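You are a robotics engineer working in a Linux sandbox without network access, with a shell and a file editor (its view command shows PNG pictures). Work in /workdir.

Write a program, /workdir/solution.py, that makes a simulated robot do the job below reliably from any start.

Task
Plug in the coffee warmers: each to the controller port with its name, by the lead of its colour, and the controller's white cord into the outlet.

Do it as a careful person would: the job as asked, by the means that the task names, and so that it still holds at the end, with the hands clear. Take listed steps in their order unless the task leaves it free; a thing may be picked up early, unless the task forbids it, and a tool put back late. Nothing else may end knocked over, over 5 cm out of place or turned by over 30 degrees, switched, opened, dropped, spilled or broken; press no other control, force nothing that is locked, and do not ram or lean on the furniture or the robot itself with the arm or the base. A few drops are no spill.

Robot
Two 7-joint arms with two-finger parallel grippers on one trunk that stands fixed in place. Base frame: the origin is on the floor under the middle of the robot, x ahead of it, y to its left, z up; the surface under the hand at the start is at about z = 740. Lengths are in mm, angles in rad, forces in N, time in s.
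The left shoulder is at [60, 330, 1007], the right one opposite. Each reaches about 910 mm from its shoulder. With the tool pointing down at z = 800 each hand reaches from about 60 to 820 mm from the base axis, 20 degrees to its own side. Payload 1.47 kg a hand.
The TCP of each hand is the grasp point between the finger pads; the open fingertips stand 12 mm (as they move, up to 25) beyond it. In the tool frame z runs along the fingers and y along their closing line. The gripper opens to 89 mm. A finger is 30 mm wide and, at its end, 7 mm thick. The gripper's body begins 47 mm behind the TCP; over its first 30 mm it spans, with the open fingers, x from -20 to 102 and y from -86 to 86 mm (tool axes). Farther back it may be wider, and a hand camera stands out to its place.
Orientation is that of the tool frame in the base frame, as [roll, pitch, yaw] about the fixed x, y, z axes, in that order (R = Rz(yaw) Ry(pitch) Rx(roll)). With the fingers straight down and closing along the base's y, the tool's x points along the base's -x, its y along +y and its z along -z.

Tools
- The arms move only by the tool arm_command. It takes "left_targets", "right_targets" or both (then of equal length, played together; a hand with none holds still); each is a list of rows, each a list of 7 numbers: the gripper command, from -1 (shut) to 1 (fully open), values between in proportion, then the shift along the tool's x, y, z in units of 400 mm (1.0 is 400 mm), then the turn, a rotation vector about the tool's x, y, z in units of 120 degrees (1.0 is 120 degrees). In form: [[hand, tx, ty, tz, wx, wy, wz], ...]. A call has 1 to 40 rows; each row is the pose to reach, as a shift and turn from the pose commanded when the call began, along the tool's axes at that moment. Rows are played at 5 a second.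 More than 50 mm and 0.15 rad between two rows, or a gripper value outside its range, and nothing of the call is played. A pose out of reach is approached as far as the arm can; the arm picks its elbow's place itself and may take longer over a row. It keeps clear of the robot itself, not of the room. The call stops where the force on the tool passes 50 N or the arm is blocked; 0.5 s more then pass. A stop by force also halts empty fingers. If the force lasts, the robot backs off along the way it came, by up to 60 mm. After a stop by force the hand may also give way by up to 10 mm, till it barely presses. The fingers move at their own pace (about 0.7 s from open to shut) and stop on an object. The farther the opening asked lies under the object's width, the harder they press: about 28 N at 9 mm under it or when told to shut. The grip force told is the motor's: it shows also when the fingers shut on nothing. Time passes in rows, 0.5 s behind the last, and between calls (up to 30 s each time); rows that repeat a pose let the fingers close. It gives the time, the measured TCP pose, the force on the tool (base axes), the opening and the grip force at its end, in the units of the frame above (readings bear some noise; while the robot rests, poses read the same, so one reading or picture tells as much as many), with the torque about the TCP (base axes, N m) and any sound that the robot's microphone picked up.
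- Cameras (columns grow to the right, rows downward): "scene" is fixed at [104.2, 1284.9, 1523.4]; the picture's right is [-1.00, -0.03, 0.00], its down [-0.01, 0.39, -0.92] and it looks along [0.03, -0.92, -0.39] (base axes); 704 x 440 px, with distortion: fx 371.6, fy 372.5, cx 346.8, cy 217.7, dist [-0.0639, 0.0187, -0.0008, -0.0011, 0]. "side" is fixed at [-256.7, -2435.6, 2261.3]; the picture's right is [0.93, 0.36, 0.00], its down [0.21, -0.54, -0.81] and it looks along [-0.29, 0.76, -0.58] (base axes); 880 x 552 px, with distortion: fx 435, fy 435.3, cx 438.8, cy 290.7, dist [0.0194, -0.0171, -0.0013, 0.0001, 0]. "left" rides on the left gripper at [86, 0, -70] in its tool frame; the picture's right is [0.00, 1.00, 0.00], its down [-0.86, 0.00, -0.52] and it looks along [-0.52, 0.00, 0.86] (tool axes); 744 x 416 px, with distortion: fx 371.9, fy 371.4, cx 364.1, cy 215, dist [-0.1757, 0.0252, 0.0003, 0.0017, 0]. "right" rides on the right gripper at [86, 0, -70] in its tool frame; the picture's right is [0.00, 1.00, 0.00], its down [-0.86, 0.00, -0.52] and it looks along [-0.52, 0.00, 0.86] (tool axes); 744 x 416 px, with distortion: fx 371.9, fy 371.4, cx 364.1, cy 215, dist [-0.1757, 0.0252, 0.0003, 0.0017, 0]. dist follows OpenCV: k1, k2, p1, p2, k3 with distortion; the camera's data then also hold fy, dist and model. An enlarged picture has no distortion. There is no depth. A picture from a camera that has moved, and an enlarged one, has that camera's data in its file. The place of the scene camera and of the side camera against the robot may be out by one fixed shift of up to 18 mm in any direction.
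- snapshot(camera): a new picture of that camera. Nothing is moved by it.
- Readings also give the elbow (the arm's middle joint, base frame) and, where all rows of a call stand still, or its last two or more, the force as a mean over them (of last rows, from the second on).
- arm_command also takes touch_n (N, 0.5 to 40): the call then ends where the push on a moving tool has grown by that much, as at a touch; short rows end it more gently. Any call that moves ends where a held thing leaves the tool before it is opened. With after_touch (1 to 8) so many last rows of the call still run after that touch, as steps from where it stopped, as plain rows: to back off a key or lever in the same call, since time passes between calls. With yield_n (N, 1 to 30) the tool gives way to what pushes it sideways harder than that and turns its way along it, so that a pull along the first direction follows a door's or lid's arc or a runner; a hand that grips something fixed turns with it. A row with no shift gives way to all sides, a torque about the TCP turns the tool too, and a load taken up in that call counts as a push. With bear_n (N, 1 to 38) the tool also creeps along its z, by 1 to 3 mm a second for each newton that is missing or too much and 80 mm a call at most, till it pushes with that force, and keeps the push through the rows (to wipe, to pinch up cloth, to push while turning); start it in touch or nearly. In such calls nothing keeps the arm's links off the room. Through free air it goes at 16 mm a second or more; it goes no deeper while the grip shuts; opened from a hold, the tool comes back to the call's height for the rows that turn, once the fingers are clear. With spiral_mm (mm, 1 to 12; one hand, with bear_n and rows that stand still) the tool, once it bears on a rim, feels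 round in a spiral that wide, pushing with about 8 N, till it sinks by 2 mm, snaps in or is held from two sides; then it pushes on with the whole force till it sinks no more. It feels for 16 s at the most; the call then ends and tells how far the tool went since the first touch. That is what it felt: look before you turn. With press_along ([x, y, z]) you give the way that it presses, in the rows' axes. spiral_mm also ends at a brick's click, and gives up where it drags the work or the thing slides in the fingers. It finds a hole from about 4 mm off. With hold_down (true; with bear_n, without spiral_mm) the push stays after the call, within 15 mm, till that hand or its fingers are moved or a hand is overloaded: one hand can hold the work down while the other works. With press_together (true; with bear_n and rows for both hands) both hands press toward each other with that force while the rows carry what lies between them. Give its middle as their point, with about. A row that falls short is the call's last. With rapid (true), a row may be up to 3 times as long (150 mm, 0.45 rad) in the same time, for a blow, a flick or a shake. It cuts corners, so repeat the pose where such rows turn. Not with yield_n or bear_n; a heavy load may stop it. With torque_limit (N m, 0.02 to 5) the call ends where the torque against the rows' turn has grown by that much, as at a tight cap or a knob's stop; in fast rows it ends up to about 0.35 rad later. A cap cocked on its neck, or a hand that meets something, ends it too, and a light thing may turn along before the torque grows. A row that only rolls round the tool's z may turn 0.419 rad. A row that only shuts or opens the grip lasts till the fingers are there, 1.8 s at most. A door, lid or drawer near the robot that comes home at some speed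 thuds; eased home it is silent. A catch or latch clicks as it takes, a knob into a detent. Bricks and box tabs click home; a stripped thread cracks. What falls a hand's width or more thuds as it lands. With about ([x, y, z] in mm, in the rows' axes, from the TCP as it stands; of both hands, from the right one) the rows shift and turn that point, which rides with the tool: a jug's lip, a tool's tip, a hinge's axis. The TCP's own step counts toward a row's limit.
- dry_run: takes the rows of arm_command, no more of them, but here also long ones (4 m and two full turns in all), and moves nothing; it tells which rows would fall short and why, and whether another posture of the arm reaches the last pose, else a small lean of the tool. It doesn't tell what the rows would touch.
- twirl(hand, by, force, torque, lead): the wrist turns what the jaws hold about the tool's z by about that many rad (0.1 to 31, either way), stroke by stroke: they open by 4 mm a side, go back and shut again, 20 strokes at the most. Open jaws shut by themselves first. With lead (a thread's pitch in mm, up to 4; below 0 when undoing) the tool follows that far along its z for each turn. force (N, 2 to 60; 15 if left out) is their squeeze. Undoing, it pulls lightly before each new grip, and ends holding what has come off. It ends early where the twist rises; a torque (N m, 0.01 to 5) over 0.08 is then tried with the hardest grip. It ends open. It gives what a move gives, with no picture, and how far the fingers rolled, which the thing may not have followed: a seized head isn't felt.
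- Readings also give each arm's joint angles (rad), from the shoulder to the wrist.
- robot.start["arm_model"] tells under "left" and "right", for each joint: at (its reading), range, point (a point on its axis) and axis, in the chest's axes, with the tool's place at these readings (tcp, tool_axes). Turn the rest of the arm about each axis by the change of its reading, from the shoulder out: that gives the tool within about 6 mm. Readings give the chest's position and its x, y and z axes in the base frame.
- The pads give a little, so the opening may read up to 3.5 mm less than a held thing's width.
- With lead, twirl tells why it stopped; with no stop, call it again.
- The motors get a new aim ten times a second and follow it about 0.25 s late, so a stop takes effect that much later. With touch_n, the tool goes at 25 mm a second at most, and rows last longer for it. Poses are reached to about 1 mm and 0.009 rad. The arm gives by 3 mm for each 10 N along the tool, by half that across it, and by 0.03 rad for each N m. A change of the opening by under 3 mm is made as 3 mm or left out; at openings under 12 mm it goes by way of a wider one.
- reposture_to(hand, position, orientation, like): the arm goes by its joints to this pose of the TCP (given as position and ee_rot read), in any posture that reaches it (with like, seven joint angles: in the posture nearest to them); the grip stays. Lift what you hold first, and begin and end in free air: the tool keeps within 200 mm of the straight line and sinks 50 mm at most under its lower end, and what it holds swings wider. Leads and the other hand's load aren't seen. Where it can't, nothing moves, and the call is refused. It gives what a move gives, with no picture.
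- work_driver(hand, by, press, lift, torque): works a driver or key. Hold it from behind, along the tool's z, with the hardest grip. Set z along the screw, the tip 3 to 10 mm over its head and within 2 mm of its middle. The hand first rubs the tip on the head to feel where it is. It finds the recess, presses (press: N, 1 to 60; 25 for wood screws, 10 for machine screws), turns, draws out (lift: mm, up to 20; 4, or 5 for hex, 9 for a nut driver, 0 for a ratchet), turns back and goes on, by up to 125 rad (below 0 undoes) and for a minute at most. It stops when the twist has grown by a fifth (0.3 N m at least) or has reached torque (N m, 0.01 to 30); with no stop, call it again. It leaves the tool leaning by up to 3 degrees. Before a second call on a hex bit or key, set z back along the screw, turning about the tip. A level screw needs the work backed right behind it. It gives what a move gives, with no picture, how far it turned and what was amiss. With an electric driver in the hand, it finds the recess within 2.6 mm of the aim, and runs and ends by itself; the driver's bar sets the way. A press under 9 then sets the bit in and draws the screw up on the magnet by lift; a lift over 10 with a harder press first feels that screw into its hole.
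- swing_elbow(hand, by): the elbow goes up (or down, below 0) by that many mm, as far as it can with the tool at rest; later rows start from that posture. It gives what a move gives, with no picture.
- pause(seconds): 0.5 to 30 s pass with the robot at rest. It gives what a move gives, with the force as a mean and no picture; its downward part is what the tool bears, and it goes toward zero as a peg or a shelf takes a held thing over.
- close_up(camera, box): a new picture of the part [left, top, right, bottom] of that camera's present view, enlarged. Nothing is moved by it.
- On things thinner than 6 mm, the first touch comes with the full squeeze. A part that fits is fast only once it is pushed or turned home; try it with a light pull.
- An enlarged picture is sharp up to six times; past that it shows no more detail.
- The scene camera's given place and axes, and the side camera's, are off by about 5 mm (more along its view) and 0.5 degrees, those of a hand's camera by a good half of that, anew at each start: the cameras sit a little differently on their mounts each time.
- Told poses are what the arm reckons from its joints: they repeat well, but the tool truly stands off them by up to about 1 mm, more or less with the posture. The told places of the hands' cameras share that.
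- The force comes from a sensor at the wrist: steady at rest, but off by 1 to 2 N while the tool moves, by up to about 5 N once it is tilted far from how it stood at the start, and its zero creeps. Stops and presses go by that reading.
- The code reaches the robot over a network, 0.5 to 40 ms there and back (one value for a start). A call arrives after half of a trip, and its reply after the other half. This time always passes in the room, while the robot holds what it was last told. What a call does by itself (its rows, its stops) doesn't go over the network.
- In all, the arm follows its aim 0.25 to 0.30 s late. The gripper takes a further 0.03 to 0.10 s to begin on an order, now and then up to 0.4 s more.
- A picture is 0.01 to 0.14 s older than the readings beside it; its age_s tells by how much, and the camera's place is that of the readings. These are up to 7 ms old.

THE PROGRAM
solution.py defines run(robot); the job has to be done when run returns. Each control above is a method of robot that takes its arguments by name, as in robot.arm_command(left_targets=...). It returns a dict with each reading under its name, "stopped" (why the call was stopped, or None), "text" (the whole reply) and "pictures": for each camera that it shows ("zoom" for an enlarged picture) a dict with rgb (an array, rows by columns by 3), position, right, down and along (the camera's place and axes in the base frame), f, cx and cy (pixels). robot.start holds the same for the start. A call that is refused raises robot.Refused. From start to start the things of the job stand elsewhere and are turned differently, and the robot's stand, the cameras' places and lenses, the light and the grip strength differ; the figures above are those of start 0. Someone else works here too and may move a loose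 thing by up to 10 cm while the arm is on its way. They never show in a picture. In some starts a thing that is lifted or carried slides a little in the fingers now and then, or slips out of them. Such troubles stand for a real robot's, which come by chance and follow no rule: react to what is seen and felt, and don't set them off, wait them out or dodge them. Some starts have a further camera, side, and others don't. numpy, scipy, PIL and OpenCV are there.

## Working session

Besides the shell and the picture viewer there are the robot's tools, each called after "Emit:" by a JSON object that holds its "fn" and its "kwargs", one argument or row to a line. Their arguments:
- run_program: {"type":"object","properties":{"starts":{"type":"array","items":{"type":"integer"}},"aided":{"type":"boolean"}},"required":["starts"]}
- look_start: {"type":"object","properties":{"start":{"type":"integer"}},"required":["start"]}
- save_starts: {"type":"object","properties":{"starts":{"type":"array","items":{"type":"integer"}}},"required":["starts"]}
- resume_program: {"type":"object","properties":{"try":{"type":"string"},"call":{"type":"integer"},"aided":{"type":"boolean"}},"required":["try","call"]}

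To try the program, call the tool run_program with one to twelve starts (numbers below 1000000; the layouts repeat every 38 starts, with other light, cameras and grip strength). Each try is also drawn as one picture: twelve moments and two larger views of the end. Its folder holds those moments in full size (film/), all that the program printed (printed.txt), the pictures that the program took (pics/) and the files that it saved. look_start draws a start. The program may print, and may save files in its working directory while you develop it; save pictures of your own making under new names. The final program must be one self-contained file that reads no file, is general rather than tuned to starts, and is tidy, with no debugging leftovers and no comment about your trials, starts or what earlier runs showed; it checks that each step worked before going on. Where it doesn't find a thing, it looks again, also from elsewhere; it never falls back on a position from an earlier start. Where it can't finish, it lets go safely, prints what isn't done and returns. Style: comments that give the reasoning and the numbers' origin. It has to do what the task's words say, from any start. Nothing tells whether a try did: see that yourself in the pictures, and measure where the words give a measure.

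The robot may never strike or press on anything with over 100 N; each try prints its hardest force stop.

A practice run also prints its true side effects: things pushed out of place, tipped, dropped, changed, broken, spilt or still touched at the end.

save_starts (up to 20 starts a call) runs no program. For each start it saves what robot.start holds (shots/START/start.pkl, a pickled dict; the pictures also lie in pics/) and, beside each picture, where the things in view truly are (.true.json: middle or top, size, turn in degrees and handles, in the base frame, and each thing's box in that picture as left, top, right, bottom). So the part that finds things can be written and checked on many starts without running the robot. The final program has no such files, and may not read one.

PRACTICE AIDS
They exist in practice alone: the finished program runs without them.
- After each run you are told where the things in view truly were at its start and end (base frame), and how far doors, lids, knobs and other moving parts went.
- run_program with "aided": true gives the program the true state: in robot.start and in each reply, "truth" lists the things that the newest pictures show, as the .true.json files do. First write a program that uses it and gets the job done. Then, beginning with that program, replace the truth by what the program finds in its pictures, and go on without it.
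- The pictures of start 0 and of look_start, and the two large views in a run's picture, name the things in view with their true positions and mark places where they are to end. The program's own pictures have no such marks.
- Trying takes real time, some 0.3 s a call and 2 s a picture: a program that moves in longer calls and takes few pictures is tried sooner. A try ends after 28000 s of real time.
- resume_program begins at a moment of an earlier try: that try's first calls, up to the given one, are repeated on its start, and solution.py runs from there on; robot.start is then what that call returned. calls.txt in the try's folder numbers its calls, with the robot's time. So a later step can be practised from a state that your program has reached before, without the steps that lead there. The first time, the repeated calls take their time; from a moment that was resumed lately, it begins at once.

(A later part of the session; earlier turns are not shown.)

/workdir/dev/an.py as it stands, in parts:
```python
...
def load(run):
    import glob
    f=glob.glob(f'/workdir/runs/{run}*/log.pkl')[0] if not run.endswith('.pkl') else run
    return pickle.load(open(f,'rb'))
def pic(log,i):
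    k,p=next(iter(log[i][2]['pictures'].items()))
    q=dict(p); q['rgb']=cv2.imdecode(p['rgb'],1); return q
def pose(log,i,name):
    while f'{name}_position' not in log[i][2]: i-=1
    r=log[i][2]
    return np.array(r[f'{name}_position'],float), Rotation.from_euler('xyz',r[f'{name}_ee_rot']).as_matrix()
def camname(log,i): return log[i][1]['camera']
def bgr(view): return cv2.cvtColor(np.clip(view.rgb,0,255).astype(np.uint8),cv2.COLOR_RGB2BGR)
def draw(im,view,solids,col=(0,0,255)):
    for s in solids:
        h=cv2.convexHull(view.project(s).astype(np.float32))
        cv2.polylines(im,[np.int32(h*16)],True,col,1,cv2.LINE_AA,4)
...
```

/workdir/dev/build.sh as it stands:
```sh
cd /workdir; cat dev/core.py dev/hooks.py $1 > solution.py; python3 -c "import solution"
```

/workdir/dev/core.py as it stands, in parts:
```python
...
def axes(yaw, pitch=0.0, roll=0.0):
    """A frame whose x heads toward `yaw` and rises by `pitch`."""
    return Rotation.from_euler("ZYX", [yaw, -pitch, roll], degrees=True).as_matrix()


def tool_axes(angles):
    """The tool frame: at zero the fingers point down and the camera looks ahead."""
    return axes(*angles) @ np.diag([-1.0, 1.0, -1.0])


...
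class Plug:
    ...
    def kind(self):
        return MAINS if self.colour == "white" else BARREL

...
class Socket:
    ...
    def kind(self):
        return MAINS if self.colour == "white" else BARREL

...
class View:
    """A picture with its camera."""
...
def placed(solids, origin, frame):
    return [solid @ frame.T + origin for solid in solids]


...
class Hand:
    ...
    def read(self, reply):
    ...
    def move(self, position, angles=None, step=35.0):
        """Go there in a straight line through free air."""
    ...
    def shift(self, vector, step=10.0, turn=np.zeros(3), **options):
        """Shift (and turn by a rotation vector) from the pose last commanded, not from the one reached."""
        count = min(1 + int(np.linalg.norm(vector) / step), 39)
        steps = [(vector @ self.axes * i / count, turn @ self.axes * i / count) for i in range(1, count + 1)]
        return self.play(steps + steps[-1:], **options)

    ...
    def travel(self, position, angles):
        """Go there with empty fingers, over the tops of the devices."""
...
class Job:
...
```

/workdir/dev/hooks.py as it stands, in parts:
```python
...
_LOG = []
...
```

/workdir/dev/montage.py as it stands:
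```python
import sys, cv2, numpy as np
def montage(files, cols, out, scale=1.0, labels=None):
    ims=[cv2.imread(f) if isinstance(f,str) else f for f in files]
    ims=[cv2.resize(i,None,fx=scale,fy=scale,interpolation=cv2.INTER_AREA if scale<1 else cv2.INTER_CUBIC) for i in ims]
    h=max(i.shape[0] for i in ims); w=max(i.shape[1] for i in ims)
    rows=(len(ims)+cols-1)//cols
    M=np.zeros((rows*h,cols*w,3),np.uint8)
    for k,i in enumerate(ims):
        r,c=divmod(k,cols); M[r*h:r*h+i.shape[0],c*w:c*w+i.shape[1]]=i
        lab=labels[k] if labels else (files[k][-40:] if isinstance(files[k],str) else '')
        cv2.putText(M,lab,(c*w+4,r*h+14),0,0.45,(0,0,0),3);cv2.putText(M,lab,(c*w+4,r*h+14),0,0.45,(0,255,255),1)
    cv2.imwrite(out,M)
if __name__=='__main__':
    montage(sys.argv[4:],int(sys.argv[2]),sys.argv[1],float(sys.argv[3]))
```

```bash
cd /workdir; for s in 0 1 9; do echo "== $s"; grep -v "^    push" runs/011_start$s/printed.txt | grep -v "standoff\|held at" | sed '/heading 1[67]\|heading -12/,$d' | cut -c1-200 | head -70; done
```

```text
== 0
[cal] [ 1.4  1.  -2.6] [ 3.5  2.  -0.6] row [700.  128.1 739.3] 0.03 call 41
[sockets] oc[ 700.  -126.6  779.3] ow[699.9 315.2 779.4] gc[700.6   8.6 779. ] gw[699.8 475.1 779.4] bc[700.  -59.  779.2] bw[699.8 155.1 779.4] wo[ 699.2 -273.6  809. ]
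[call 41] the controller's REGULAR port: green plug at [ 574. -134.], heading -88
    [lying 48] [ 572.  -136.1  746.2] yaw -90.6 pitch -1.2 met 0.57 err [-0.6 -0.9  0.5] tilt 90
    [touch 52] 1.0 angles [-90.6   0.    0. ]
    [behind 58] [0.1 0.1 0.8 1.2] strength 0.41 err [-0.5  0.5 -0. ] tilt 90
    [behind 72] [4.6 0.6 0.8 1.9] strength 0.29 err [ 1.3  1.2 -0.8] tilt 90
[call 72] the controller's HOT WATER port: blue plug at [ 606. -169.], heading -92
    [lying 79] [ 605.1 -171.   746.2] yaw -94.3 pitch -0.8 met 0.57 err [-0.6 -0.7  0.5] tilt 90
    [touch 81] 1.2 angles [-94.3   0.    0. ]
    [behind 87] [ 0.4 -0.   0.5  1.3] strength 0.42 err [ 0.   0.7 -0. ] tilt 90
    [behind 100] [3.9 0.3 0.8 1.9] strength 0.32 err [ 2.   1.3 -0.6] tilt 90
[call 100] the controller's DECAF port: orange plug at [ 417. -169.], heading -94
    [lying 107] [ 416.4 -170.4  746.4] yaw -95.5 pitch -1.1 met 0.57 err [-0.2 -1.1  0.7] tilt 90
    [touch 111] 0.9 angles [-95.5   0.    0. ]
    [behind 117] [0.4 0.1 0.2 1.3] strength 0.47 err [0.3 1.1 0.7] tilt 90
    [behind 136] [5.  0.1 0.6 1.2] strength 0.34 err [ 2.2  1.5 -0.5] tilt 89
[call 136] the warmer's HOT WATER port: blue plug at [647. 481.], heading 86
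    [lying 144] [647.1 481.8 746.2] yaw 87.2 pitch -1.1 met 0.54 err [0.1 0.7 0.5] tilt 90
    [touch 147] 0.2 angles [ 87.2   0.  -12.5]
    [behind 153] [-0.9  0.1  0.7 -0.5] strength 0.41 err [-0.9 -0.1  1. ] tilt 90
    [behind 168] [ 1.9 -0.   0.4  1.9] strength 0.33 err [-1.2  0.   0.3] tilt 92
[call 168] the warmer's DECAF port: orange plug at [472. 420.], heading 88
    [lying 175] [471.7 421.8 746.3] yaw 89.6 pitch -1.3 met 0.55 err [-0.9  0.4  0.6] tilt 90
    [touch 179] 0.9 angles [89.6  0.  -0. ]
    [behind 185] [0.4 0.3 0.8 4.1] strength 0.46 err [ 0.7 -0.2 -1.2] tilt 93
    [behind 199] [2.6 0.  0.3 1. ] strength 0.37 err [-0.4  0.2 -0.6] tilt 91
[call 199] the warmer's REGULAR port: green plug at [572. 522.], heading 89
    [lying 206] [572.2 521.9 746.2] yaw 91.2 pitch -1.2 met 0.55 err [-0.8  0.5  0.5] tilt 90
    [touch 210] 0.8 angles [91.2  0.  -0. ]
    [behind 216] [-0.   0.1 -0.3  0.2] strength 0.41 err [-0.6  0.1 -0.7] tilt 90
    [behind 233] [ 3.3 -0.1  0.4  0.8] strength 0.33 err [ 0.2 -0.  -0.5] tilt 90
[call 233] the outlet: white plug at [ 624. -287.], heading 3
    [lying 241] [ 618.  -286.5  755.5] yaw 4.4 pitch -1.5 met 0.85 err [-2.9  1.7  1.8] tilt 90
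    [touch 243] 0.4 angles [ 4.4  0.  -0. ]
    [behind 249] [ 1.5 -0.1 -1.4  0.1] strength 0.38 err [-1.2  0.9  0.1] tilt 90
    [behind 278] [ 2.8 -0.2  0.7  0.8] strength 0.27 err [-0.6  1.3  0.5] tilt 91
    [press_home 278]
    [behind 296] [ 6.5 -0.3  0.3  0.5] strength 0.24 err [-0.9  1.1  0.2] tilt 90
== 1
[cal] [ 1.2  0.2 -1.7] [-0.1 -0.2  1.9] row [650.4 177.  738.6] 0.15 call 41
[sockets] oc[650.9 -77.9 778.3] ow[649.5 363.9 778.8] gc[651.6  58.1 778. ] gw[650.  524.  779.1] bc[651.  -10.  778.1] bw[649.4 204.  779.1] wo[ 650.4 -224.9  808.1]
[call 41] the controller's REGULAR port: green plug at [ 364. -175.], heading -95
    [lying 48] [ 364.1 -175.   745.7] yaw -97.3 pitch -1.2 met 0.56 err [ 0.4  0.1 -0. ] tilt 90
    [touch 50] 1.2 angles [-97.3   0.    0. ]
    [behind 56] [-1.1  0.2  0.6  0.4] strength 0.41 err [-0.1  0.6 -0.4] tilt 90
    [behind 75] [ 3.5 -0.1  0.8  1.4] strength 0.30 err [ 1.2  0.  -1.7] tilt 90
[call 75] the controller's HOT WATER port: blue plug at [535. -77.], heading -89
    [lying 82] [534.6 -78.1 745.6] yaw -91.6 pitch -1.0 met 0.55 err [ 0.4  0.  -0.1] tilt 90
    [touch 85] 1.2 angles [-91.6   0.    0. ]
    [behind 91] [-0.7  0.3  0.7  0.6] strength 0.44 err [ 0.3  0.2 -0.7] tilt 90
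    [behind 107] [3.3 0.3 0.7 1.6] strength 0.33 err [ 1.4  0.3 -1.7] tilt 90
[call 107] the controller's DECAF port: orange plug at [493. -57.], heading -89
    [lying 114] [492.1 -58.3 745.8] yaw -91.8 pitch -0.8 met 0.56 err [ 0.6 -0.4 -0. ] tilt 90
    [touch 116] 1.0 angles [-91.8   0.    0. ]
    [behind 122] [-0.7  0.1  0.2  0.5] strength 0.49 err [-0.5  0.6 -0.2] tilt 90
    [behind 135] [2.1 0.4 0.9 1.3] strength 0.39 err [ 0.1  0.5 -1.2] tilt 90
[call 135] the warmer's HOT WATER port: blue plug at [542. 574.], heading 88
  setback: the left hand fell short of [541. 552. 905.]
[call 140] the warmer's HOT WATER port: blue plug at [542. 574.], heading 88
  setback: the left hand fell short of [541. 552. 905.]
[call 143] the warmer's HOT WATER port: blue plug at [542. 574.], heading 88
  setback: the left hand fell short of [541. 552. 905.]
[call 146] the warmer's DECAF port: orange plug at [501. 504.], heading 88
  setback: the left hand fell short of [501. 482. 905.]
[call 149] the warmer's DECAF port: orange plug at [502. 504.], heading 88
  setback: the left hand fell short of [501. 482. 905.]
[call 152] the warmer's DECAF port: orange plug at [502. 504.], heading 87
  setback: the left hand fell short of [501. 482. 905.]
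[call 155] the warmer's REGULAR port: green plug at [437. 478.], heading 80
  setback: the left hand fell short of [433. 457. 905.]
[call 158] the warmer's REGULAR port: green plug at [437. 478.], heading 80
  setback: the left hand fell short of [433. 457. 905.]
[call 161] the warmer's REGULAR port: green plug at [437. 478.], heading 80
  setback: the left hand fell short of [433. 457. 905.]
[call 164] the warmer's HOT WATER port: blue plug at [542. 575.], heading 88
  setback: the left hand fell short of [541. 553. 905.]
[call 167] the warmer's HOT WATER port: blue plug at [542. 574.], heading 88
  setback: the left hand fell short of [541. 552. 905.]
[call 170] the warmer's HOT WATER port: blue plug at [542. 574.], heading 88
  setback: the left hand fell short of [541. 552. 905.]
[call 173] the warmer's DECAF port: orange plug at [501. 504.], heading 88
  setback: the left hand fell short of [501. 482. 905.]
[call 176] the warmer's DECAF port: orange plug at [501. 504.], heading 88
  setback: the left hand fell short of [501. 482. 905.]
[call 179] the warmer's DECAF port: orange plug at [501. 505.], heading 87
  setback: the left hand fell short of [500. 483. 905.]
[call 182] the warmer's REGULAR port: green plug at [438. 478.], heading 78
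  setback: the left hand fell short of [433. 457. 905.]
[call 185] the warmer's REGULAR port: green plug at [437. 478.], heading 80
  setback: the left hand fell short of [433. 457. 905.]
[call 188] the warmer's REGULAR port: green plug at [437. 479.], heading 80
  setback: the left hand fell short of [433. 458. 905.]
[call 191] the warmer's HOT WATER port: blue plug at [542. 574.], heading 87
  setback: the left hand fell short of [541. 552. 905.]
[call 194] the warmer's HOT WATER port: blue plug at [542. 574.], heading 88
  setback: the left hand fell short of [541. 552. 905.]
[call 197] the warmer's DECAF port: orange plug at [501. 504.], heading 88
  setback: the left hand fell short of [501. 482. 905.]
[call 200] the warmer's DECAF port: orange plug at [501. 505.], heading 88
  setback: the left hand fell short of [501. 483. 905.]
[call 203] the warmer's REGULAR port: green plug at [437. 479.], heading 80
  setback: the left hand fell short of [433. 458. 905.]
[call 206] the warmer's REGULAR port: green plug at [437. 478.], heading 80
  setback: the left hand fell short of [433. 457. 905.]
[call 209] the outlet: white plug at [ 590. -201.], heading 1
    [lying 216] [ 585.5 -200.8  754. ] yaw 0.6 pitch -1.0 met 0.84 err [-1.5  0.1  0.2] tilt 90
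    [touch 218] -0.1 angles [ 0.6  0.  -0. ]
    [behind 224] [ 0.8  0.2 -0.7 -0. ] strength 0.37 err [-0.9  0.5 -0.7] tilt 90
    [behind 243] [ 5.1 -0.   1.   1.2] strength 0.27 err [-1.2  0.1 -0.1] tilt 91
== 9
[cal] [-1.   1.3  4.2] [ 3.1 -0.1  1.6] row [649.7 -22.  738.9] -0.08 call 38
[sockets] oc[ 649.  -278.2  778.2] ow[650.  166.  779.7] gc[ 650.  -142.   777.9] gw[650.  326.2 779.7] bc[ 649.3 -210.2  778. ] bw[650.    6.1 779.7] wo[ 648.2 -425.3  807.9]
[call 38] the controller's REGULAR port: green plug at [ 353. -402.], heading -95
    [lying 45] [ 357.7 -400.5  745.5] yaw -95.9 pitch -1.8 met 0.57 err [-0.1  0.3 -0. ] tilt 90
    [touch 49] 1.1 angles [-95.9   0.    0. ]
    [behind 55] [0.1 0.2 0.7 0.5] strength 0.39 err [-1.  -0.5 -0.9] tilt 90
    [behind 72] [ 3.3 -0.2  0.7  1.1] strength 0.30 err [-0.6 -0.2 -1.7] tilt 91
[call 72] the controller's HOT WATER port: blue plug at [ 514. -302.], heading -90
    [lying 79] [ 519.5 -301.4  745.9] yaw -90.7 pitch -1.2 met 0.56 err [-0.3  0.7  0.2] tilt 90
    [touch 83] 0.9 angles [-90.7   0.    0. ]
    [behind 89] [ 0.4 -0.   0.1  0.7] strength 0.43 err [-0.4 -0.6 -0.3] tilt 90
    [behind 99] [-0.1 -0.2  0.4  1.2] strength 0.43 err [-0.4 -0.2 -0.6] tilt 91
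    [behind 113] [4.5 0.3 0.7 0.5] strength 0.31 err [-0.1  0.  -1.5] tilt 90
[call 113] the controller's DECAF port: orange plug at [ 471. -257.], heading -85
    [lying 120] [ 476.6 -256.9  745.9] yaw -85.2 pitch -1.3 met 0.54 err [0.3 0.3 0.3] tilt 90
    [touch 124] 0.9 angles [-85.2   0.    0. ]
    [behind 130] [ 0.6 -0.1  0.   0.7] strength 0.47 err [ 0.  -0.8 -0.8] tilt 90
  setback: the right hand fell short of [ 614. -278.  798.]
[call 134] the controller's DECAF port: orange plug at [ 612. -285.], heading -24
    [lying 141] [ 614.9 -284.8  746. ] yaw -26.5 pitch -1.2 met 0.56 err [-0.7 -1.2  0.3] tilt 90
    [touch 145] 0.9 angles [-26.5   0.    0. ]
    [behind 151] [ 0.7 -0.4  0.4  0.6] strength 0.49 err [-0.7 -0.2 -0.7] tilt 90
    [behind 170] [3.2 1.2 0.7 0.4] strength 0.37 err [-1.6 -0.  -1.2] tilt 91
[call 170]   setback: the right hand fell short of [ 564. -278.  905.]
[call 171] the warmer's HOT WATER port: blue plug at [540. 352.], heading 87
    [lying 179] [538.7 353.  746.3] yaw 87.5 pitch -0.8 met 0.55 err [0.2 1.  0.6] tilt 90
    [touch 181] 1.2 angles [87.5  0.  -0. ]
    [behind 187] [0.3 0.4 0.2 0.4] strength 0.45 err [ 0.4  0.9 -0.2] tilt 90
    [behind 204] [4.2 1.1 0.6 0.8] strength 0.34 err [ 1.3  2.2 -0. ] tilt 90
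[call 204] the warmer's DECAF port: orange plug at [452. 279.], heading 84
    [draw_out 207]
    [touch 212] 1.3 angles [97.3  0.  -0. ]
    [lay_down 215]
[call 219] the warmer's DECAF port: orange plug at [498. 259.], heading 76
    [lying 226] [496.2 258.6 746.2] yaw 76.5 pitch -0.6 met 0.55 err [-0.7  0.3 -0.6] tilt 90
    [touch 228] 1.2 angles [76.5  0.  -0. ]
    [behind 234] [ 0.9  0.  -0.1  0.1] strength 0.47 err [0.6 0.2 0.4] tilt 90
    [behind 249] [3.5 0.1 0.4 0.3] strength 0.36 err [-0.4  1.1 -0.1] tilt 90
[call 249] the warmer's REGULAR port: green plug at [441. 252.], heading 71
    [lying 256] [439.2 252.5 746.1] yaw 72.7 pitch -0.9 met 0.57 err [-0.6  0.3  0.3] tilt 90
    [touch 258] 1.4 angles [72.7  0.  -0. ]
    [behind 264] [-0.2  0.4  1.8  3.8] strength 0.43 err [ 0.3  0.9 -0.6] tilt 93
    [behind 282] [ 3.  -0.3  0.4  0.7] strength 0.35 err [-0.8  1.   0. ] tilt 90
[call 282] the outlet: white plug at [ 592. -386.], heading 6
    [lying 290] [ 587.7 -386.7  754.3] yaw 6.3 pitch -1.4 met 0.82 err [-3.3 -0.8  0.5] tilt 90
    [touch 292] 0.0 angles [ 6.3  0.  -0. ]
    [behind 298] [ 2.4 -0.1 -0.9 -0.5] strength 0.36 err [-1.3 -0.2 -0.3] tilt 90
    [behind 319] [ 5.6 -0.2  0.7  1.3] strength 0.26 err [-2.9 -0.4  0.4] tilt 91
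```

```bash
cd /workdir && cat > dev/push.sh <<'EOF'
grep -E "push|held at" $1/printed.txt | awk '/held at/{printf "\n%s |",$0} /push/{printf " %s@%s%s",$2,$4,(/snap/?"S":"")}' | sed 's/  */ /g'; echo
EOF
for s in 0 1 9; do sh dev/push.sh runs/011_start$s; done; grep "push" runs/011_start0/printed.txt | tail -14
```

```text
 held at [-22.3 0.1 18.6] pitch 1.2 | 0.2@0.5 1.9@1.2 2.7@2.9 6.0@3.5 8.4@4.7 9.7@6.3 9.5@7.5 11.9@9.3S
 held at [-22.3 -0. 19. ] pitch 1.3 | -1.3@2.8 2.6@3.2 5.4@4.5 7.3@5.2 8.9@6.0 8.7@8.6S
 held at [-22.5 0.1 18.9] pitch 1.3 | -0.7@1.4 2.7@1.3 5.4@2.7 9.5@3.5 10.0@4.4 13.8@5.0 17.6@5.7 19.4@6.0 15.6@9.5S
 held at [-20.9 0.1 21.5] pitch -0.5 | -0.5@-0.3 3.1@0.8 5.1@1.5 7.1@2.6 9.8@3.4 13.5@4.4 15.6@4.8 13.0@8.0S
 held at [-22.4 0.3 18.4] pitch 4.1 | 0.5@3.4 5.1@3.8 6.0@4.6 9.4@5.2 12.8@6.0 10.2@9.8S
 held at [-22.2 0.1 19.3] pitch 0.2 | -0.2@0.2 3.1@1.6 5.1@2.1 7.4@3.4 10.9@4.2 14.0@5.4 13.0@7.8 12.7@9.5S
 held at [-22.7 -0.1 11.5] pitch 0.1 | -0.2@6.0 2.1@7.0 5.0@7.9 7.3@8.7 9.3@9.5 8.4@12.0 11.5@12.5 15.0@13.6 17.9@14.0 21.0@15.2 22.0@15.5 25.8@16.2 26.4@17.2 32.3@17.4 35.2@17.5 37.0@18.0 37.6@19.7 37.1@21.7 37.6@23.3 0.4@16.4 5.7@16.5 11.9@16.6 16.0@16.7 21.3@16.7 25.5@16.8 21.0@20.1S

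 held at [-20.5 0.2 18.8] pitch 0.4 | 0.2@-1.7 2.3@-0.5 5.3@0.2 7.2@1.2 10.0@2.0 13.2@2.7 17.0@3.2 17.7@3.3 20.7@4.3 16.6@7.7S
 held at [-21.7 0.3 18.9] pitch 0.6 | -0.2@0.1 2.6@0.5 4.6@2.0 6.2@2.6 9.0@3.7 11.6@4.5 13.7@4.9 13.1@7.5 12.6@8.3S
 held at [-21.8 0.1 18.9] pitch 0.5 | -0.7@0.2 2.4@1.5 3.5@2.3 5.7@3.6 8.1@4.6 8.5@6.2 8.5@8.1S
 held at [-22.3 0.2 11.6] pitch -0.0 | 0.5@6.7 4.6@7.0 6.6@7.9 8.8@8.7 6.3@11.1 10.3@12.1 13.0@12.6 15.7@13.8 18.6@14.5 22.0@15.5 15.3@19.2S

 held at [-21.1 0.2 19.2] pitch 0.5 | -0.3@-0.3 2.3@1.2 3.5@2.0 5.7@3.6 8.1@4.2 11.0@5.3 8.8@7.4 9.3@9.4S
 held at [-22. -0. 19.1] pitch 0.7 | 0.3@1.6 5.4@1.9 9.9@1.9 13.0@1.9 18.4@2.0
 held at [-21.9 -0.2 18.7] pitch 1.9 | -1.0@4.1 2.9@4.1 7.0@5.0 9.5@5.7 11.8@6.5 10.3@8.6 11.6@10.4S
 held at [-21.7 -0.1 19.1] pitch 0.7 |
 held at [-23.4 -0.4 18.8] pitch 0.6 | -0.3@2.0 2.4@2.8 4.4@3.7 4.5@3.7 6.7@4.8 8.5@5.3 8.8@5.4 10.4@7.5 10.1@7.9 10.4@10.2S
 held at [-22.5 0.4 18.8] pitch 0.4 | 0.8@0.5 3.4@1.7 5.1@2.7 7.6@3.2 10.4@4.0 13.9@4.5 16.9@5.0 19.9@5.5 14.7@9.5S
 held at [-23.3 0. 19.2] pitch 0.1 | -0.2@0.9 2.3@2.4 3.7@3.3 5.7@4.5 8.5@5.3 11.0@6.1 10.1@7.9 10.3@9.9S
 held at [-22.5 0.4 17.7] pitch 3.8 | -0.6@0.8 1.5@1.9 3.4@3.3 5.5@4.3 8.7@5.7 8.9@7.1 9.0@8.3 11.5@10.0S
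 held at [-23.6 -0.1 11.5] pitch -0.5 | -2.0@7.4 2.6@7.9 4.5@9.1 6.2@10.1 8.4@10.6 7.8@13.0 10.7@14.3 14.8@14.7 17.6@16.0 19.3@16.4 22.7@17.4 16.0@21.2S
    push 26.4 depth 17.2 side [-2.4  6.4] [-0.7 -0.9] tilt -0.7 
    push 32.3 depth 17.4 side [-2.8  8.5] [-0.7 -0.9] tilt -0.8 
    push 35.2 depth 17.5 side [-1.6  7.8] [-0.7 -0.9] tilt -0.8 
    push 37.0 depth 18.0 side [-2.   7.5] [-0.6 -1.1] tilt -0.5 
    push 37.6 depth 19.7 side [-1.7  5.5] [-0.6 -1.2] tilt -0.5 
    push 37.1 depth 21.7 side [-1.7  4.6] [-0.6 -1.6] tilt -0.2 
    push 37.6 depth 23.3 side [-2.   4.3] [-0.5 -1.7] tilt -0.2 
    push 0.4 depth 16.4 side [0.  0.3] [-0.4 -0. ] tilt 0.2 
    push 5.7 depth 16.5 side [-0.4  2.2] [-0.3 -0. ] tilt 0.1 
    push 11.9 depth 16.6 side [0.  4.1] [-0.2 -0. ] tilt -0.1 
    push 16.0 depth 16.7 side [-0.3  4.3] [-0.2 -0. ] tilt -0.1 
    push 21.3 depth 16.7 side [-0.7  6.1] [-0.1 -0.5] tilt -0.2 
    push 25.5 depth 16.8 side [-1.   6.9] [ 0.2 -0.7] tilt -0.4 
    push 21.0 depth 20.1 side [-1.2  5. ] [ 0.2 -0.2] tilt -0.0 heard: snap
```

```bash
cd /workdir && cat > dev/txt.py <<'EOF'
from an import *
L=load(sys.argv[1])
for i in eval(sys.argv[2]):
    n,kw,r=L[i]
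    if n!='arm_command' and n!='reposture_to': print(i,n); continue
    h='left' if 'left_targets' in kw or kw.get('hand')=='left' else 'right'
    known=('time_s','left_','right_','chest')
    print(i,h,r[h+'_position'],np.round(np.degrees(r[h+'_ee_rot'])),r[h+'_joint angles'],r[h+'_elbow'],r[h+'_ft_force'],r[h+'_grip_width'],{k:v for k,v in kw.items() if 'targets' not in k},' | '.join(l for l in r['text'].splitlines() if not l.startswith(known)))
EOF
dev/py dev/txt.py 011_start1 "[1,3,12,13,14,15,16,17,18,19,20,21,22,23,24,25,26,27,28,29,136,137,138,139,140,141,143]"; dev/py dev/txt.py 011_start9 "list(range(124,135))+list(range(165,173))"; dev/py -c "
from an import *
L=load('011_start1')
for h in ('left','right'): print(L[0][2]['arm_model'][h]['range'], L[0][2][h+'_joint angles'])"
```

```text
1 left [330.1, 229.3, 950.2] [180.   0. 180.] [-0.89, -1.197, 0.915, 2.566, 0.827, 1.574, 2.697] [-71.9, 100.8, 1144.1] [0.1, 0.3, 0.0] 88.8 {} left joints allow a turn about the tool's z of: [6.283, -0.698]
3 right [329.6, -230.0, 949.6] [-180.    0.  180.] [1.025, -0.761, -0.578, 2.63, -0.414, 1.213, -2.405] [-4.0, -489.9, 1250.0] [0.0, 0.2, -0.3] 88.8 {} right joints allow a turn about the tool's z of: [6.283, -1.571]
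12 right [399.3, -331.0, 1079.5] [180.   0. 165.] [0.974, -0.675, -0.684, 2.147, -0.401, 1.546, -2.466] [1.9, -473.9, 1260.9] [0.1, 0.0, -0.3] 88.8 {} right joints allow a turn about the tool's z of: [6.109, -1.571]
13 left [529.0, 169.2, 903.9] [180.  28. 180.] [-1.19, -1.077, 1.461, 2.36, 1.363, 0.853, 2.656] [12.7, 74.1, 1151.0] [0.2, 0.4, 0.0] 88.8 {} left joints allow a turn about the tool's z of: [6.283, -0.349]
14 left [530.2, 170.0, 905.0] [-180.   28. -180.] [-1.196, -1.068, 1.457, 2.358, 1.365, 0.857, 2.649] [15.9, 75.2, 1153.1] [-0.1, 0.2, -0.1] 88.8 {} left joints allow a turn about the tool's z of: [6.283, -0.349]
15 snapshot
16 left [531.0, 379.9, 905.6] [180.  28. 180.] [-1.569, -0.866, 1.372, 2.457, 1.433, 0.859, 2.053] [111.1, 113.0, 1205.0] [0.2, 0.1, 0.2] 88.8 {} left joints allow a turn about the tool's z of: [5.585, -0.873]
17 left [529.9, 380.3, 904.6] [-180.   28. -180.] [-1.573, -0.866, 1.374, 2.454, 1.421, 0.866, 2.07] [112.0, 113.9, 1205.0] [0.0, 0.3, -0.1] 88.8 {} left joints allow a turn about the tool's z of: [5.585, -0.873]
18 snapshot
19 left [584.0, 521.6, 906.4] [180.   0. 180.] [-2.478, -0.904, 1.742, 1.709, 0.913, 1.347, 2.227] [278.2, 226.1, 1181.1] [0.1, 0.1, -0.5] 88.8 {} left joints allow a turn about the tool's z of: [5.585, -0.873]
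20 left [583.7, 520.6, 834.1] [-180.    0. -180.] [-2.501, -0.984, 1.843, 1.782, 1.025, 1.223, 2.183] [292.0, 220.1, 1157.1] [0.0, 0.3, 0.1] 88.8 {} left joints allow a turn about the tool's z of: [5.585, -0.873]
21 close_up
22 left [582.6, 360.9, 836.4] [180.   0. 180.] [-2.096, -0.965, 1.772, 1.92, 1.033, 1.215, 2.426] [228.0, 141.9, 1165.1] [0.4, 0.1, -0.3] 88.8 {} left joints allow a turn about the tool's z of: [5.934, -0.698]
23 close_up
24 left [583.9, 203.3, 834.9] [-180.   -0.  180.] [-1.85, -1.002, 1.784, 1.852, 1.058, 1.248, 2.726] [179.1, 101.0, 1155.0] [0.0, 0.3, -0.1] 88.8 {} left joints allow a turn about the tool's z of: [6.283, -0.349]
25 close_up
26 left [583.4, 204.0, 905.8] [-180.   -0.  180.] [-1.819, -0.927, 1.667, 1.789, 0.953, 1.368, 2.77] [169.1, 112.9, 1178.9] [-0.2, 0.2, -0.2] 88.8 {} left joints allow a turn about the tool's z of: [6.283, -0.349]
27 left [400.1, 328.6, 1080.3] [-180.    0. -165.] [-1.339, -0.904, 0.82, 2.11, 0.623, 1.714, 2.751] [50.1, 119.1, 1216.1] [0.1, 0.2, -0.2] 88.8 {} left joints allow a turn about the tool's z of: [6.283, -1.047]
28 right [584.6, 55.9, 902.3] [-180.   -0.  180.] [1.005, 0.784, -0.599, 1.213, 0.429, 1.278, -2.719] [211.9, -145.1, 1184.1] [-0.1, 0.0, -0.4] 88.8 {} right joints allow a turn about the tool's z of: [5.934, -0.349]
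29 right [584.0, 56.5, 835.5] [-180.    0. -180.] [1.033, 0.843, -0.595, 1.323, 0.48, 1.114, -2.754] [212.0, -131.9, 1168.9] [0.0, -0.4, -0.1] 88.8 {} right joints allow a turn about the tool's z of: [6.109, -0.349]
136 right [565.6, -78.0, 905.8] [ 180.    0. -180.] [-0.04, 0.428, 0.588, 1.74, -0.271, 1.049, -2.503] [221.9, -307.0, 1256.0] [-0.4, 0.0, 0.0] 88.3 {} right joints allow a turn about the tool's z of: [5.934, -0.873]
137 right [400.9, -330.5, 1079.9] [-180.   -0.  165.] [-0.339, -0.483, 0.257, 2.157, 0.12, 1.457, -3.004] [-22.0, -287.0, 1290.0] [-0.4, -0.4, -0.1] 88.3 {} right joints allow a turn about the tool's z of: [6.283, -0.175]
138 left [455.3, 400.0, 1099.0] [-180.   -8.  180.] [-1.632, -0.482, 1.14, 1.768, 0.365, 1.71, 2.604] [115.1, 217.0, 1276.8] [0.1, -0.7, 0.1] 88.8 {} left joints allow a turn about the tool's z of: [5.934, -1.222]
139 snapshot
140 left [520.8, 515.8, 952.2] [ 180.   -1. -114.] [-2.557, -1.644, 1.009, 1.817, 1.497, 2.159, 3.06] [330.0, 205.0, 1014.0] [0.0, -0.1, -0.2] 18.4 {} left hand out of reach, approached as far as the arm can: row 11 (row 11: joint 7 at its end (1 is at the shoulder); short by 8.0 mm and 0.052 rad) | left joints allow a turn about the tool's z of: [6.109, 0.0]
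141 left [455.0, 400.1, 1100.5] [-180.   -8. -180.] [-2.344, -1.365, 0.803, 1.649, 1.049, 2.358, 1.962] [282.0, 156.0, 1101.9] [0.1, -0.5, -0.5] 88.8 {} left joints allow a turn about the tool's z of: [5.934, -1.222]
143 left [520.4, 514.2, 951.7] [ 180.   -2. -114.] [-2.627, -1.738, 0.918, 1.813, 1.59, 2.274, 3.061] [337.1, 221.1, 989.0] [0.4, -0.4, -0.6] 18.9 {} left hand out of reach, approached as far as the arm can: row 11 (row 11: joint 7 at its end (1 is at the shoulder); short by 7.0 mm and 0.035 rad) | left joints allow a turn about the tool's z of: [6.109, 0.0]
124 right [475.7, -235.8, 765.1] [-180.    0.   95.] [-2.372, -0.284, 2.621, 2.405, 0.293, 0.506, -1.642] [168.9, -261.0, 1275.0] [0.3, 0.0, -0.1] 18.2 {'touch_n': 3} right joints allow a turn about the tool's z of: [5.236, -1.571] | stopped in row 21 (right hand): the force on the tool changed by as much as was asked; the commanded pose now lies on the row's line, as far along as the tool got
125 right [475.7, -235.8, 765.1] [-180.    0.   95.] [-2.372, -0.284, 2.621, 2.405, 0.293, 0.506, -1.642] [168.9, -261.0, 1275.0] [0.2, -0.1, -0.5] 12.8 {} right joints allow a turn about the tool's z of: [5.236, -1.571]
126 right [475.0, -235.3, 776.8] [-180.    0.   95.] [-2.347, -0.25, 2.592, 2.407, 0.257, 0.534, -1.614] [161.2, -267.0, 1279.8] [0.1, -0.1, -0.9] 12.8 {} right joints allow a turn about the tool's z of: [5.236, -1.571]
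127 right [475.7, -235.3, 820.1] [180.   0.  95.] [-2.279, -0.124, 2.506, 2.393, 0.122, 0.651, -1.518] [135.0, -291.0, 1291.9] [0.3, -0.3, -1.0] 12.8 {} right joints allow a turn about the tool's z of: [5.236, -1.571]
128 right [573.1, -277.2, 820.2] [-180.    0.  180.] [-2.965, -0.346, 3.067, 2.047, 0.028, 0.744, -3.049] [206.9, -307.9, 1265.0] [0.2, 0.0, -0.8] 12.8 {} right joints allow a turn about the tool's z of: [6.283, 0.0]
129 right [596.1, -276.6, 797.5] [-180.   -0.  180.] [-2.96, -0.459, 3.056, 1.95, 0.049, 0.738, -3.065] [233.9, -303.1, 1247.1] [0.3, -0.1, -0.8] 12.8 {} right joints allow a turn about the tool's z of: [6.283, 0.0]
130 close_up
131 right [596.0, -276.5, 797.5] [-180.   -0.  180.] [-2.96, -0.459, 3.056, 1.95, 0.049, 0.738, -3.065] [233.9, -303.1, 1247.1] [0.1, -0.2, -0.6] 12.8 {} right hand out of reach, approached as far as the arm can: row 1 (row 1: joint 3, 7 at its end (1 is at the shoulder); short by 19.0 mm and 0.035 rad) | right joints allow a turn about the tool's z of: [6.283, 0.0]
132 right [595.6, -276.6, 765.3] [-179.   -0.  180.] [-2.943, -0.525, 3.04, 1.958, 0.059, 0.667, -3.068] [249.0, -297.0, 1234.1] [0.0, -0.3, -0.3] 12.8 {'touch_n': 4} right joints allow a turn about the tool's z of: [6.283, 0.0] | stopped in row 10 (right hand): the force on the tool changed by as much as was asked; the commanded pose now lies on the row's line, as far along as the tool got
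133 right [595.6, -276.6, 765.3] [-179.   -0.  180.] [-2.943, -0.524, 3.04, 1.958, 0.059, 0.667, -3.068] [249.0, -297.0, 1234.1] [0.2, -0.1, 0.0] 25.0 {} right joints allow a turn about the tool's z of: [6.283, 0.0]
134 right [595.7, -276.9, 795.3] [-179.   -0.  180.] [-2.925, -0.464, 3.019, 1.951, 0.061, 0.735, -3.07] [235.1, -298.0, 1245.9] [0.5, -0.3, -1.0] 25.0 {} right joints allow a turn about the tool's z of: [6.283, 0.0]
165 right [626.5, -277.2, 798.0] [-179.   -0.  179.] [-2.936, -0.546, 3.021, 1.805, 0.063, 0.801, -3.067] [254.1, -295.9, 1230.0] [-2.5, -8.4, -2.0] 12.8 {} right joints allow a turn about the tool's z of: [6.283, 0.0]
166 right [626.4, -277.2, 797.9] [-179.   -0.  179.] [-2.936, -0.546, 3.021, 1.806, 0.063, 0.799, -3.068] [254.1, -295.9, 1230.0] [0.3, -8.5, -3.1] 12.8 {} right joints allow a turn about the tool's z of: [6.283, 0.0]
167 right [626.4, -277.4, 797.9] [-179.   -0.  179.] [-2.932, -0.546, 3.016, 1.806, 0.065, 0.799, -3.068] [254.1, -295.9, 1230.0] [0.5, -0.1, -0.7] 25.0 {} right joints allow a turn about the tool's z of: [6.283, 0.0]
168 right [627.0, -269.9, 830.4] [-179.    0.  180.] [-2.948, -0.489, 3.044, 1.794, 0.045, 0.859, -3.063] [241.0, -300.0, 1241.1] [0.4, -0.5, -1.1] 25.0 {} right joints allow a turn about the tool's z of: [6.283, 0.0]
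169 right [564.1, -277.8, 832.8] [-180.   -0.  180.] [-2.951, -0.302, 3.049, 2.068, 0.037, 0.777, -3.063] [195.8, -309.0, 1271.0] [0.5, 0.0, -0.7] 89.0 {} right joints allow a turn about the tool's z of: [6.283, 0.0]
170 close_up
171 right [564.7, -279.3, 894.1] [-180.   -0.  180.] [-2.906, -0.206, 2.998, 2.005, 0.035, 0.934, -3.065] [170.0, -311.0, 1283.1] [0.3, -0.3, -0.6] 89.0 {} right hand out of reach, approached as far as the arm can: row 3 (row 3: joint 3, 7 at its end (1 is at the shoulder); short by 12.0 mm and 0.017 rad) | right joints allow a turn about the tool's z of: [6.283, 0.0]
172 right [564.3, -279.4, 905.3] [-180.   -0.  180.] [-2.897, -0.19, 2.99, 1.991, 0.033, 0.965, -3.063] [165.1, -311.9, 1284.9] [0.0, -0.1, -0.8] 89.0 {} right joints allow a turn about the tool's z of: [6.283, 0.0]
[[-3.05433, 3.05433], [-2.02458, 2.05949], [-3.05433, 3.05433], [-0.05236, 3.15905], [-3.05433, 3.05433], [-1.65806, 3.10669], [-3.05433, 3.05433]] [-1.548, -0.318, 0.548, 2.101, 0.169, 1.318, 2.075]
[[-3.05433, 3.05433], [-2.02458, 2.05949], [-3.05433, 3.05433], [-0.05236, 3.15905], [-3.05433, 3.05433], [-1.65806, 3.10669], [-3.05433, 3.05433]] [1.257, -0.243, -0.707, 1.997, -0.161, 1.335, -2.539]
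```

```bash
cd /workdir && cat > /tmp/a.py <<'EOF'
from an import *
L=load('011_start0')
sh={'left':np.array([1.4,1,-2.6]),'right':np.array([3.5,2,-.6])}
ims=[]
for i,c,fr,yaw,pit in [(48,'green',[572,-136.1,746.2],-90.6,-1.2),(175,'orange',[471.7,421.8,746.3],89.6,-1.3),(241,'white',[618,-286.5,755.5],4.4,-1.5),(72,'green',[702,9.2,779.8],0,1.9),(136,'orange',[701.8,-126.5,779.9],0,1.2),(296,'white',[699,-273.9,809.3],0,.5)]:
    n=camname(L,i); P,A=pose(L,i,n); v=View(pic(L,i),A@sh[n],np.ones(3)); im=bgr(v); p=Plug(c,np.array(fr),yaw,pit)
    draw(im,v,placed([p.kind.body,p.kind.relief],p.front,axes(yaw,pit)))
    ims.append(im[:,160:580])
montage(ims,3,'/workdir/view/a.png',1.3)
EOF
dev/py /tmp/a.py
```

```text
(no output)
```

View /workdir/view/a.png

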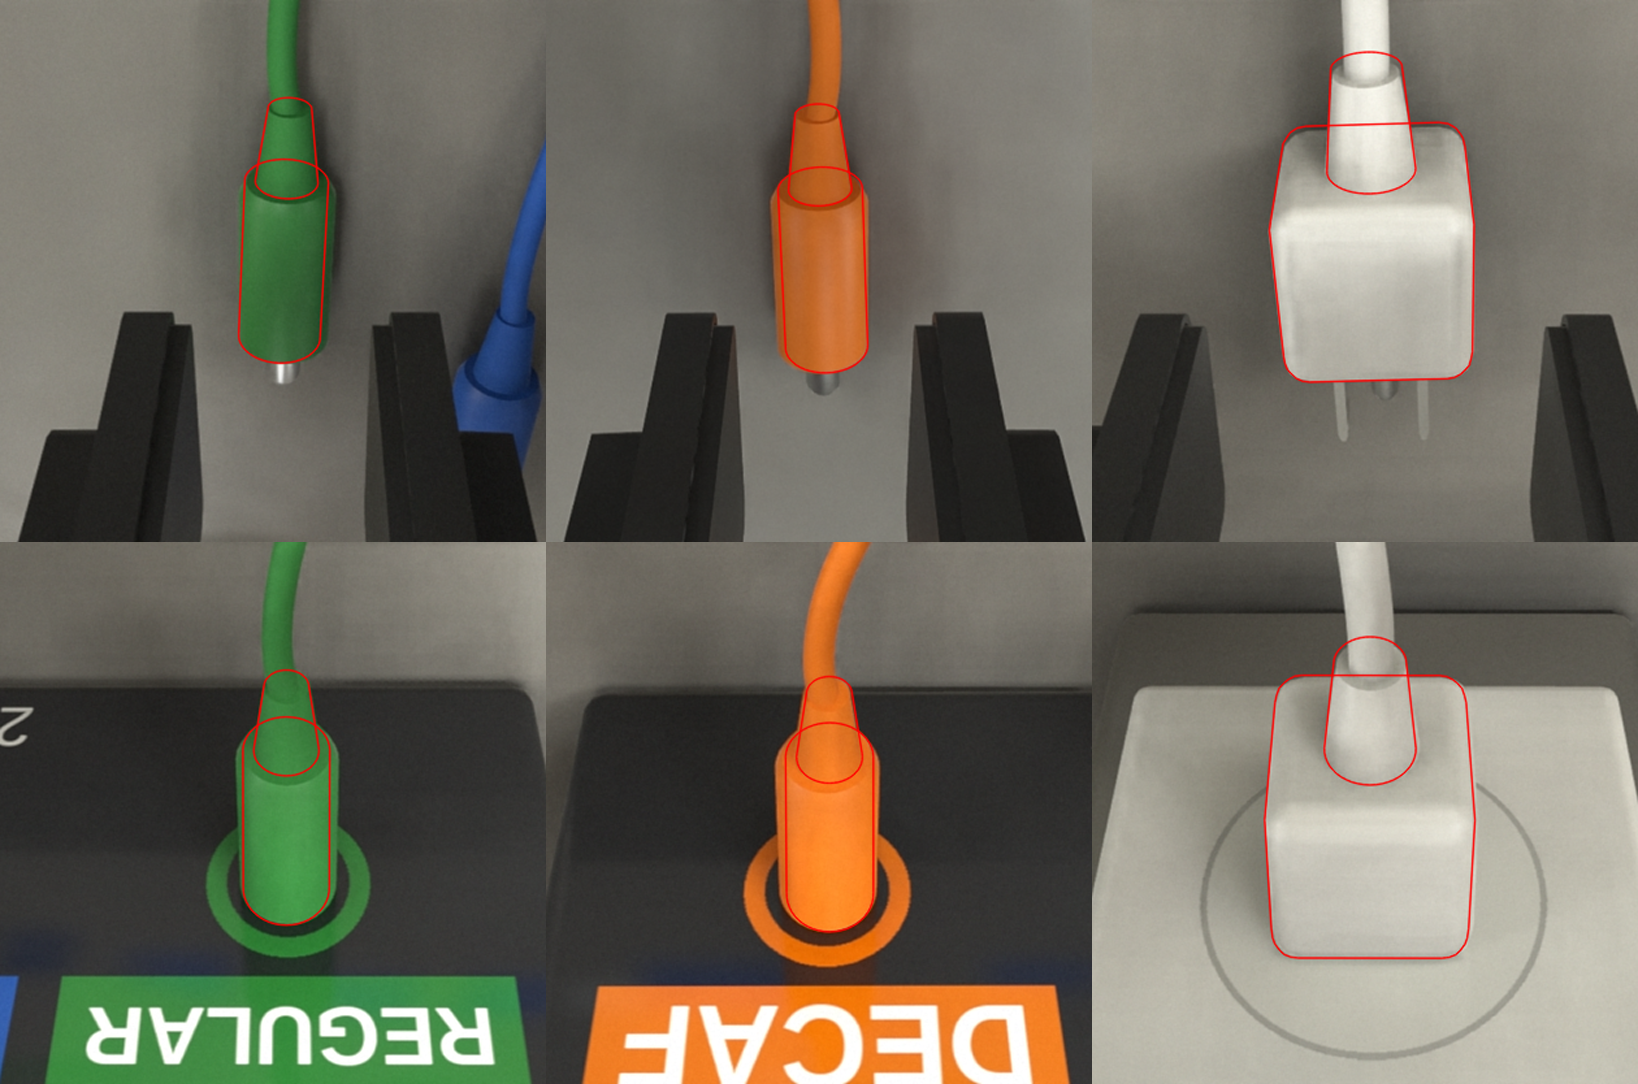

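```bash
cd /workdir && cat > /tmp/x.py <<'EOF'
LIKE=[1.5,-0.9,-1.1,2.15,-0.75,1.5,-2.2]
def _q(h):
    r=[l[2] for l in _LOG if h.name+'_joint angles' in l[2]][-1]
    return np.round(r[h.name+'_joint angles'],1).tolist()
def _go(s):
    for h in (s.right,s.left):
        place=np.array([400.,330*h.side,1080]); ang=(15*h.side,0,0)
        def home():
            r=s.robot.reposture_to(hand=h.name,position=place.tolist(),orientation=Rotation.from_matrix(tool_axes(ang)).as_euler('xyz').tolist(),like=LIKE)
            h.angles[0]=0; h.read(r); return r
        h.move(np.append(h.position[:2],1080)); t=_LOG[-1][2]['time_s']
        r=home(); print(h.name,'home',_q(h),r[h.name+'_elbow'],r['time_s']-t,h.position,r['stopped'])
    for h in (s.right,s.left):
        place=np.array([400.,330*h.side,1080]); ang=(15*h.side,0,0)
        cases=[(-200,350,-385,-95,-425),(-100,640,-30,-95,58),(-200,340,-50,-140,-278),(-400,600,-400,20,-425),(-200,400,-300,-170,-278),(0,450,100,-60,58)] if h is s.right else \
              [(400,540,590,88,525),(400,350,240,70,5),(400,660,480,90,200),(400,340,560,150,525),(400,600,530,0,525),(200,450,50,100,5)]
        for yo,x,y,yaw,ys in cases:
            out=[]
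            try:
                h.move(np.array([455.,yo,1100]),(0,-8,0)); out.append(_q(h))
                h.travel(np.array([x,y,800.]),(yaw,0,0)); out.append(_q(h))
                h.move(np.array([590.,ys,830]),(0,0,0)); out.append(_q(h))
                h.move(h.position+[0,0,100]); h.move(place,ang); out.append(_q(h))
            except Setback as e: out.append(str(e)); out.append(_q(h)); h.shift(100*Z)
            print((x,y,yaw,ys),*out); home()
Job.run=_go
EOF
sh dev/build.sh /tmp/x.py
```

```text
(no output)
```

Emit:
{"fn": "run_program", "kwargs": {
  "starts": [1],
  "aided": true
}}

```text
start 1: the program ran to its end; ended at 197 s after 89 calls; force stops 0; side effects: none; picture: runs/012_start1/film.png
truly, at the start (base frame, mm): green lead middle [401.0, 153.0, 743.0]; green plug middle [436.0, 465.0, 746.0], turned -9.0 degrees; green plug middle [366.0, -159.0, 746.0], turned 178.0 degrees; orange lead middle [497.0, 274.0, 743.0]; orange plug middle [501.0, 590.0, 746.0], turned -16.0 degrees; orange plug middle [493.0, -42.0, 746.0], turned -179.0 degrees; blue lead middle [538.0, 250.0, 743.0]; blue plug middle [542.0, 562.0, 746.0], turned -9.0 degrees; blue plug middle [535.0, -62.0, 746.0], turned -177.0 degrees; white mains cord middle [580.0, -149.0, 746.0]; white mains plug middle [574.0, -201.0, 754.0], turned -89.0 degrees; catch pan middle [597.0, -375.0, 751.0], turned -90.0 degrees; red knob middle [485.0, -435.0, 754.0], turned -90.0 degrees
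truly, at the end (base frame, mm): green lead middle [401.0, 153.0, 743.0]; green plug middle [436.0, 465.0, 746.0], turned -9.0 degrees; green plug middle [366.0, -159.0, 746.0], turned 178.0 degrees; orange lead middle [497.0, 274.0, 743.0]; orange plug middle [501.0, 590.0, 746.0], turned -16.0 degrees; orange plug middle [493.0, -42.0, 746.0], turned -179.0 degrees; blue lead middle [538.0, 250.0, 743.0]; blue plug middle [542.0, 562.0, 746.0], turned -9.0 degrees; blue plug middle [535.0, -62.0, 746.0], turned -177.0 degrees; white mains cord middle [580.0, -149.0, 746.0]; white mains plug middle [574.0, -201.0, 754.0], turned -89.0 degrees; red knob middle [485.0, -435.0, 754.0], turned -90.0 degrees; black chute middle [505.0, -515.0, 759.0], turned -90.0 degrees; catch pan middle [597.0, -375.0, 751.0], turned -90.0 degrees; wheel housing middle [605.0, -515.0, 760.0], turned -90.0 degrees; clear hopper middle [746.0, -375.0, 793.0], turned -90.0 degrees
 [47.1, -539.1, 1217.8] 1.5 [ 400.1 -330.3 1079.7] None
left home [1.3, -0.9, -0.8, 2.1, -0.6, 1.7, -2.2] [46.0, 538.1, 1218.9] 5.6000000000000005 [ 400.3  329.6 1079.9] None
(350, -385, -95, -425) [1.9, -0.5, -1.2, 1.7, -0.4, 1.7, -2.4] [0.9, -0.6, -1.2, 2.8, -0.8, 0.7, -1.1] [1.9, -0.9, -1.9, 1.9, -1.0, 1.2, -2.7] [1.2, -0.8, -0.8, 2.1, -0.5, 1.6, -2.3]
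    [stopped] 14 stopped in row 5 (right hand): the arm was blocked (hand on something outside); the commanded pose is now the measured one
(640, -30, -95, 58) [2.3, -0.3, -1.6, 1.6, -0.2, 1.7, -2.4] stopped in row 5 (right hand): the arm was blocked (hand on something outside); the commanded pose is now the measured one [3.0, -1.0, -2.2, 1.3, -0.9, 1.2, -0.6]
(340, -50, -140, -278) [1.9, -0.5, -1.2, 1.7, -0.4, 1.7, -2.4] [1.3, 0.1, -0.5, 2.5, 0.1, 0.6, 0.0] [0.2, 0.4, -0.1, 2.0, 0.0, 0.8, -3.1] [0.1, -0.5, -0.1, 2.2, -0.0, 1.5, -2.8]
(600, -400, 20, -425) [1.6, -0.8, -1.1, 1.7, -0.6, 1.9, -2.7] [2.0, -1.1, -1.8, 1.8, -1.2, 1.3, -2.9] [1.9, -1.1, -1.7, 1.9, -1.1, 1.3, -2.6] [1.3, -0.9, -0.8, 2.1, -0.6, 1.7, -2.2]
(400, -300, -170, -278) [1.9, -0.5, -1.2, 1.7, -0.4, 1.7, -2.4] [0.8, -0.1, -0.8, 2.7, -0.2, 0.5, 0.0] [0.2, 0.4, -0.1, 2.0, 0.0, 0.8, -3.1] [0.1, -0.5, -0.1, 2.2, -0.0, 1.4, -2.8]
(450, 100, -60, 58) [2.9, -0.5, -1.9, 1.3, -0.3, 1.7, -2.2] [3.1, -1.1, -1.9, 1.7, -1.1, 1.3, -0.6] the right hand fell short of [590.  58. 830.] [3.1, -1.4, -1.6, 1.3, -1.5, 1.6, -1.8]
(540, 590, 88, 525) [1.6, -0.8, -1.1, 1.7, -0.6, 1.9, -2.7] [1.7, -0.9, -2.0, 1.9, -1.0, 1.1, -1.5] [1.8, -1.1, -1.8, 1.7, -1.1, 1.3, -2.9] [1.2, -0.8, -0.8, 2.1, -0.6, 1.7, -2.3]
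(350, 240, 70, 5) [1.6, -0.8, -1.1, 1.7, -0.6, 1.9, -2.7] [1.3, -0.4, -1.1, 2.8, -0.6, 0.6, -1.2] [3.0, -0.9, -2.2, 1.5, -0.8, 1.2, -2.2] [1.2, -0.8, -0.8, 2.1, -0.6, 1.7, -2.3]
(660, 480, 90, 200) [1.6, -0.8, -1.1, 1.7, -0.6, 1.9, -2.7] the left hand fell short of [660. 480. 800.] [2.2, -1.0, -2.1, 1.5, -0.9, 1.1, -1.3]
(340, 560, 150, 525) [1.6, -0.8, -1.1, 1.7, -0.6, 1.9, -2.7] [0.8, -0.5, -1.6, 2.6, -0.8, 0.7, -0.7] [1.8, -1.1, -1.8, 1.7, -1.1, 1.3, -2.9] [1.2, -0.8, -0.8, 2.1, -0.6, 1.7, -2.3]
(600, 530, 0, 525) [1.6, -0.8, -1.1, 1.7, -0.6, 1.9, -2.7] [1.8, -1.2, -1.8, 1.7, -1.2, 1.3, -2.8] [1.8, -1.1, -1.7, 1.7, -1.2, 1.3, -2.8] [1.3, -0.9, -0.8, 2.1, -0.6, 1.7, -2.2]
(450, 50, 100, 5) [1.9, -0.5, -1.2, 1.7, -0.4, 1.7, -2.4] [1.5, 0.5, -0.9, 2.2, 0.6, 0.8, -1.2] [0.9, 0.7, -0.5, 1.5, 0.4, 1.0, -2.8] [0.9, -0.6, -0.6, 2.1, -0.3, 1.5, -2.5]
[cpu] 0 pics 4
```

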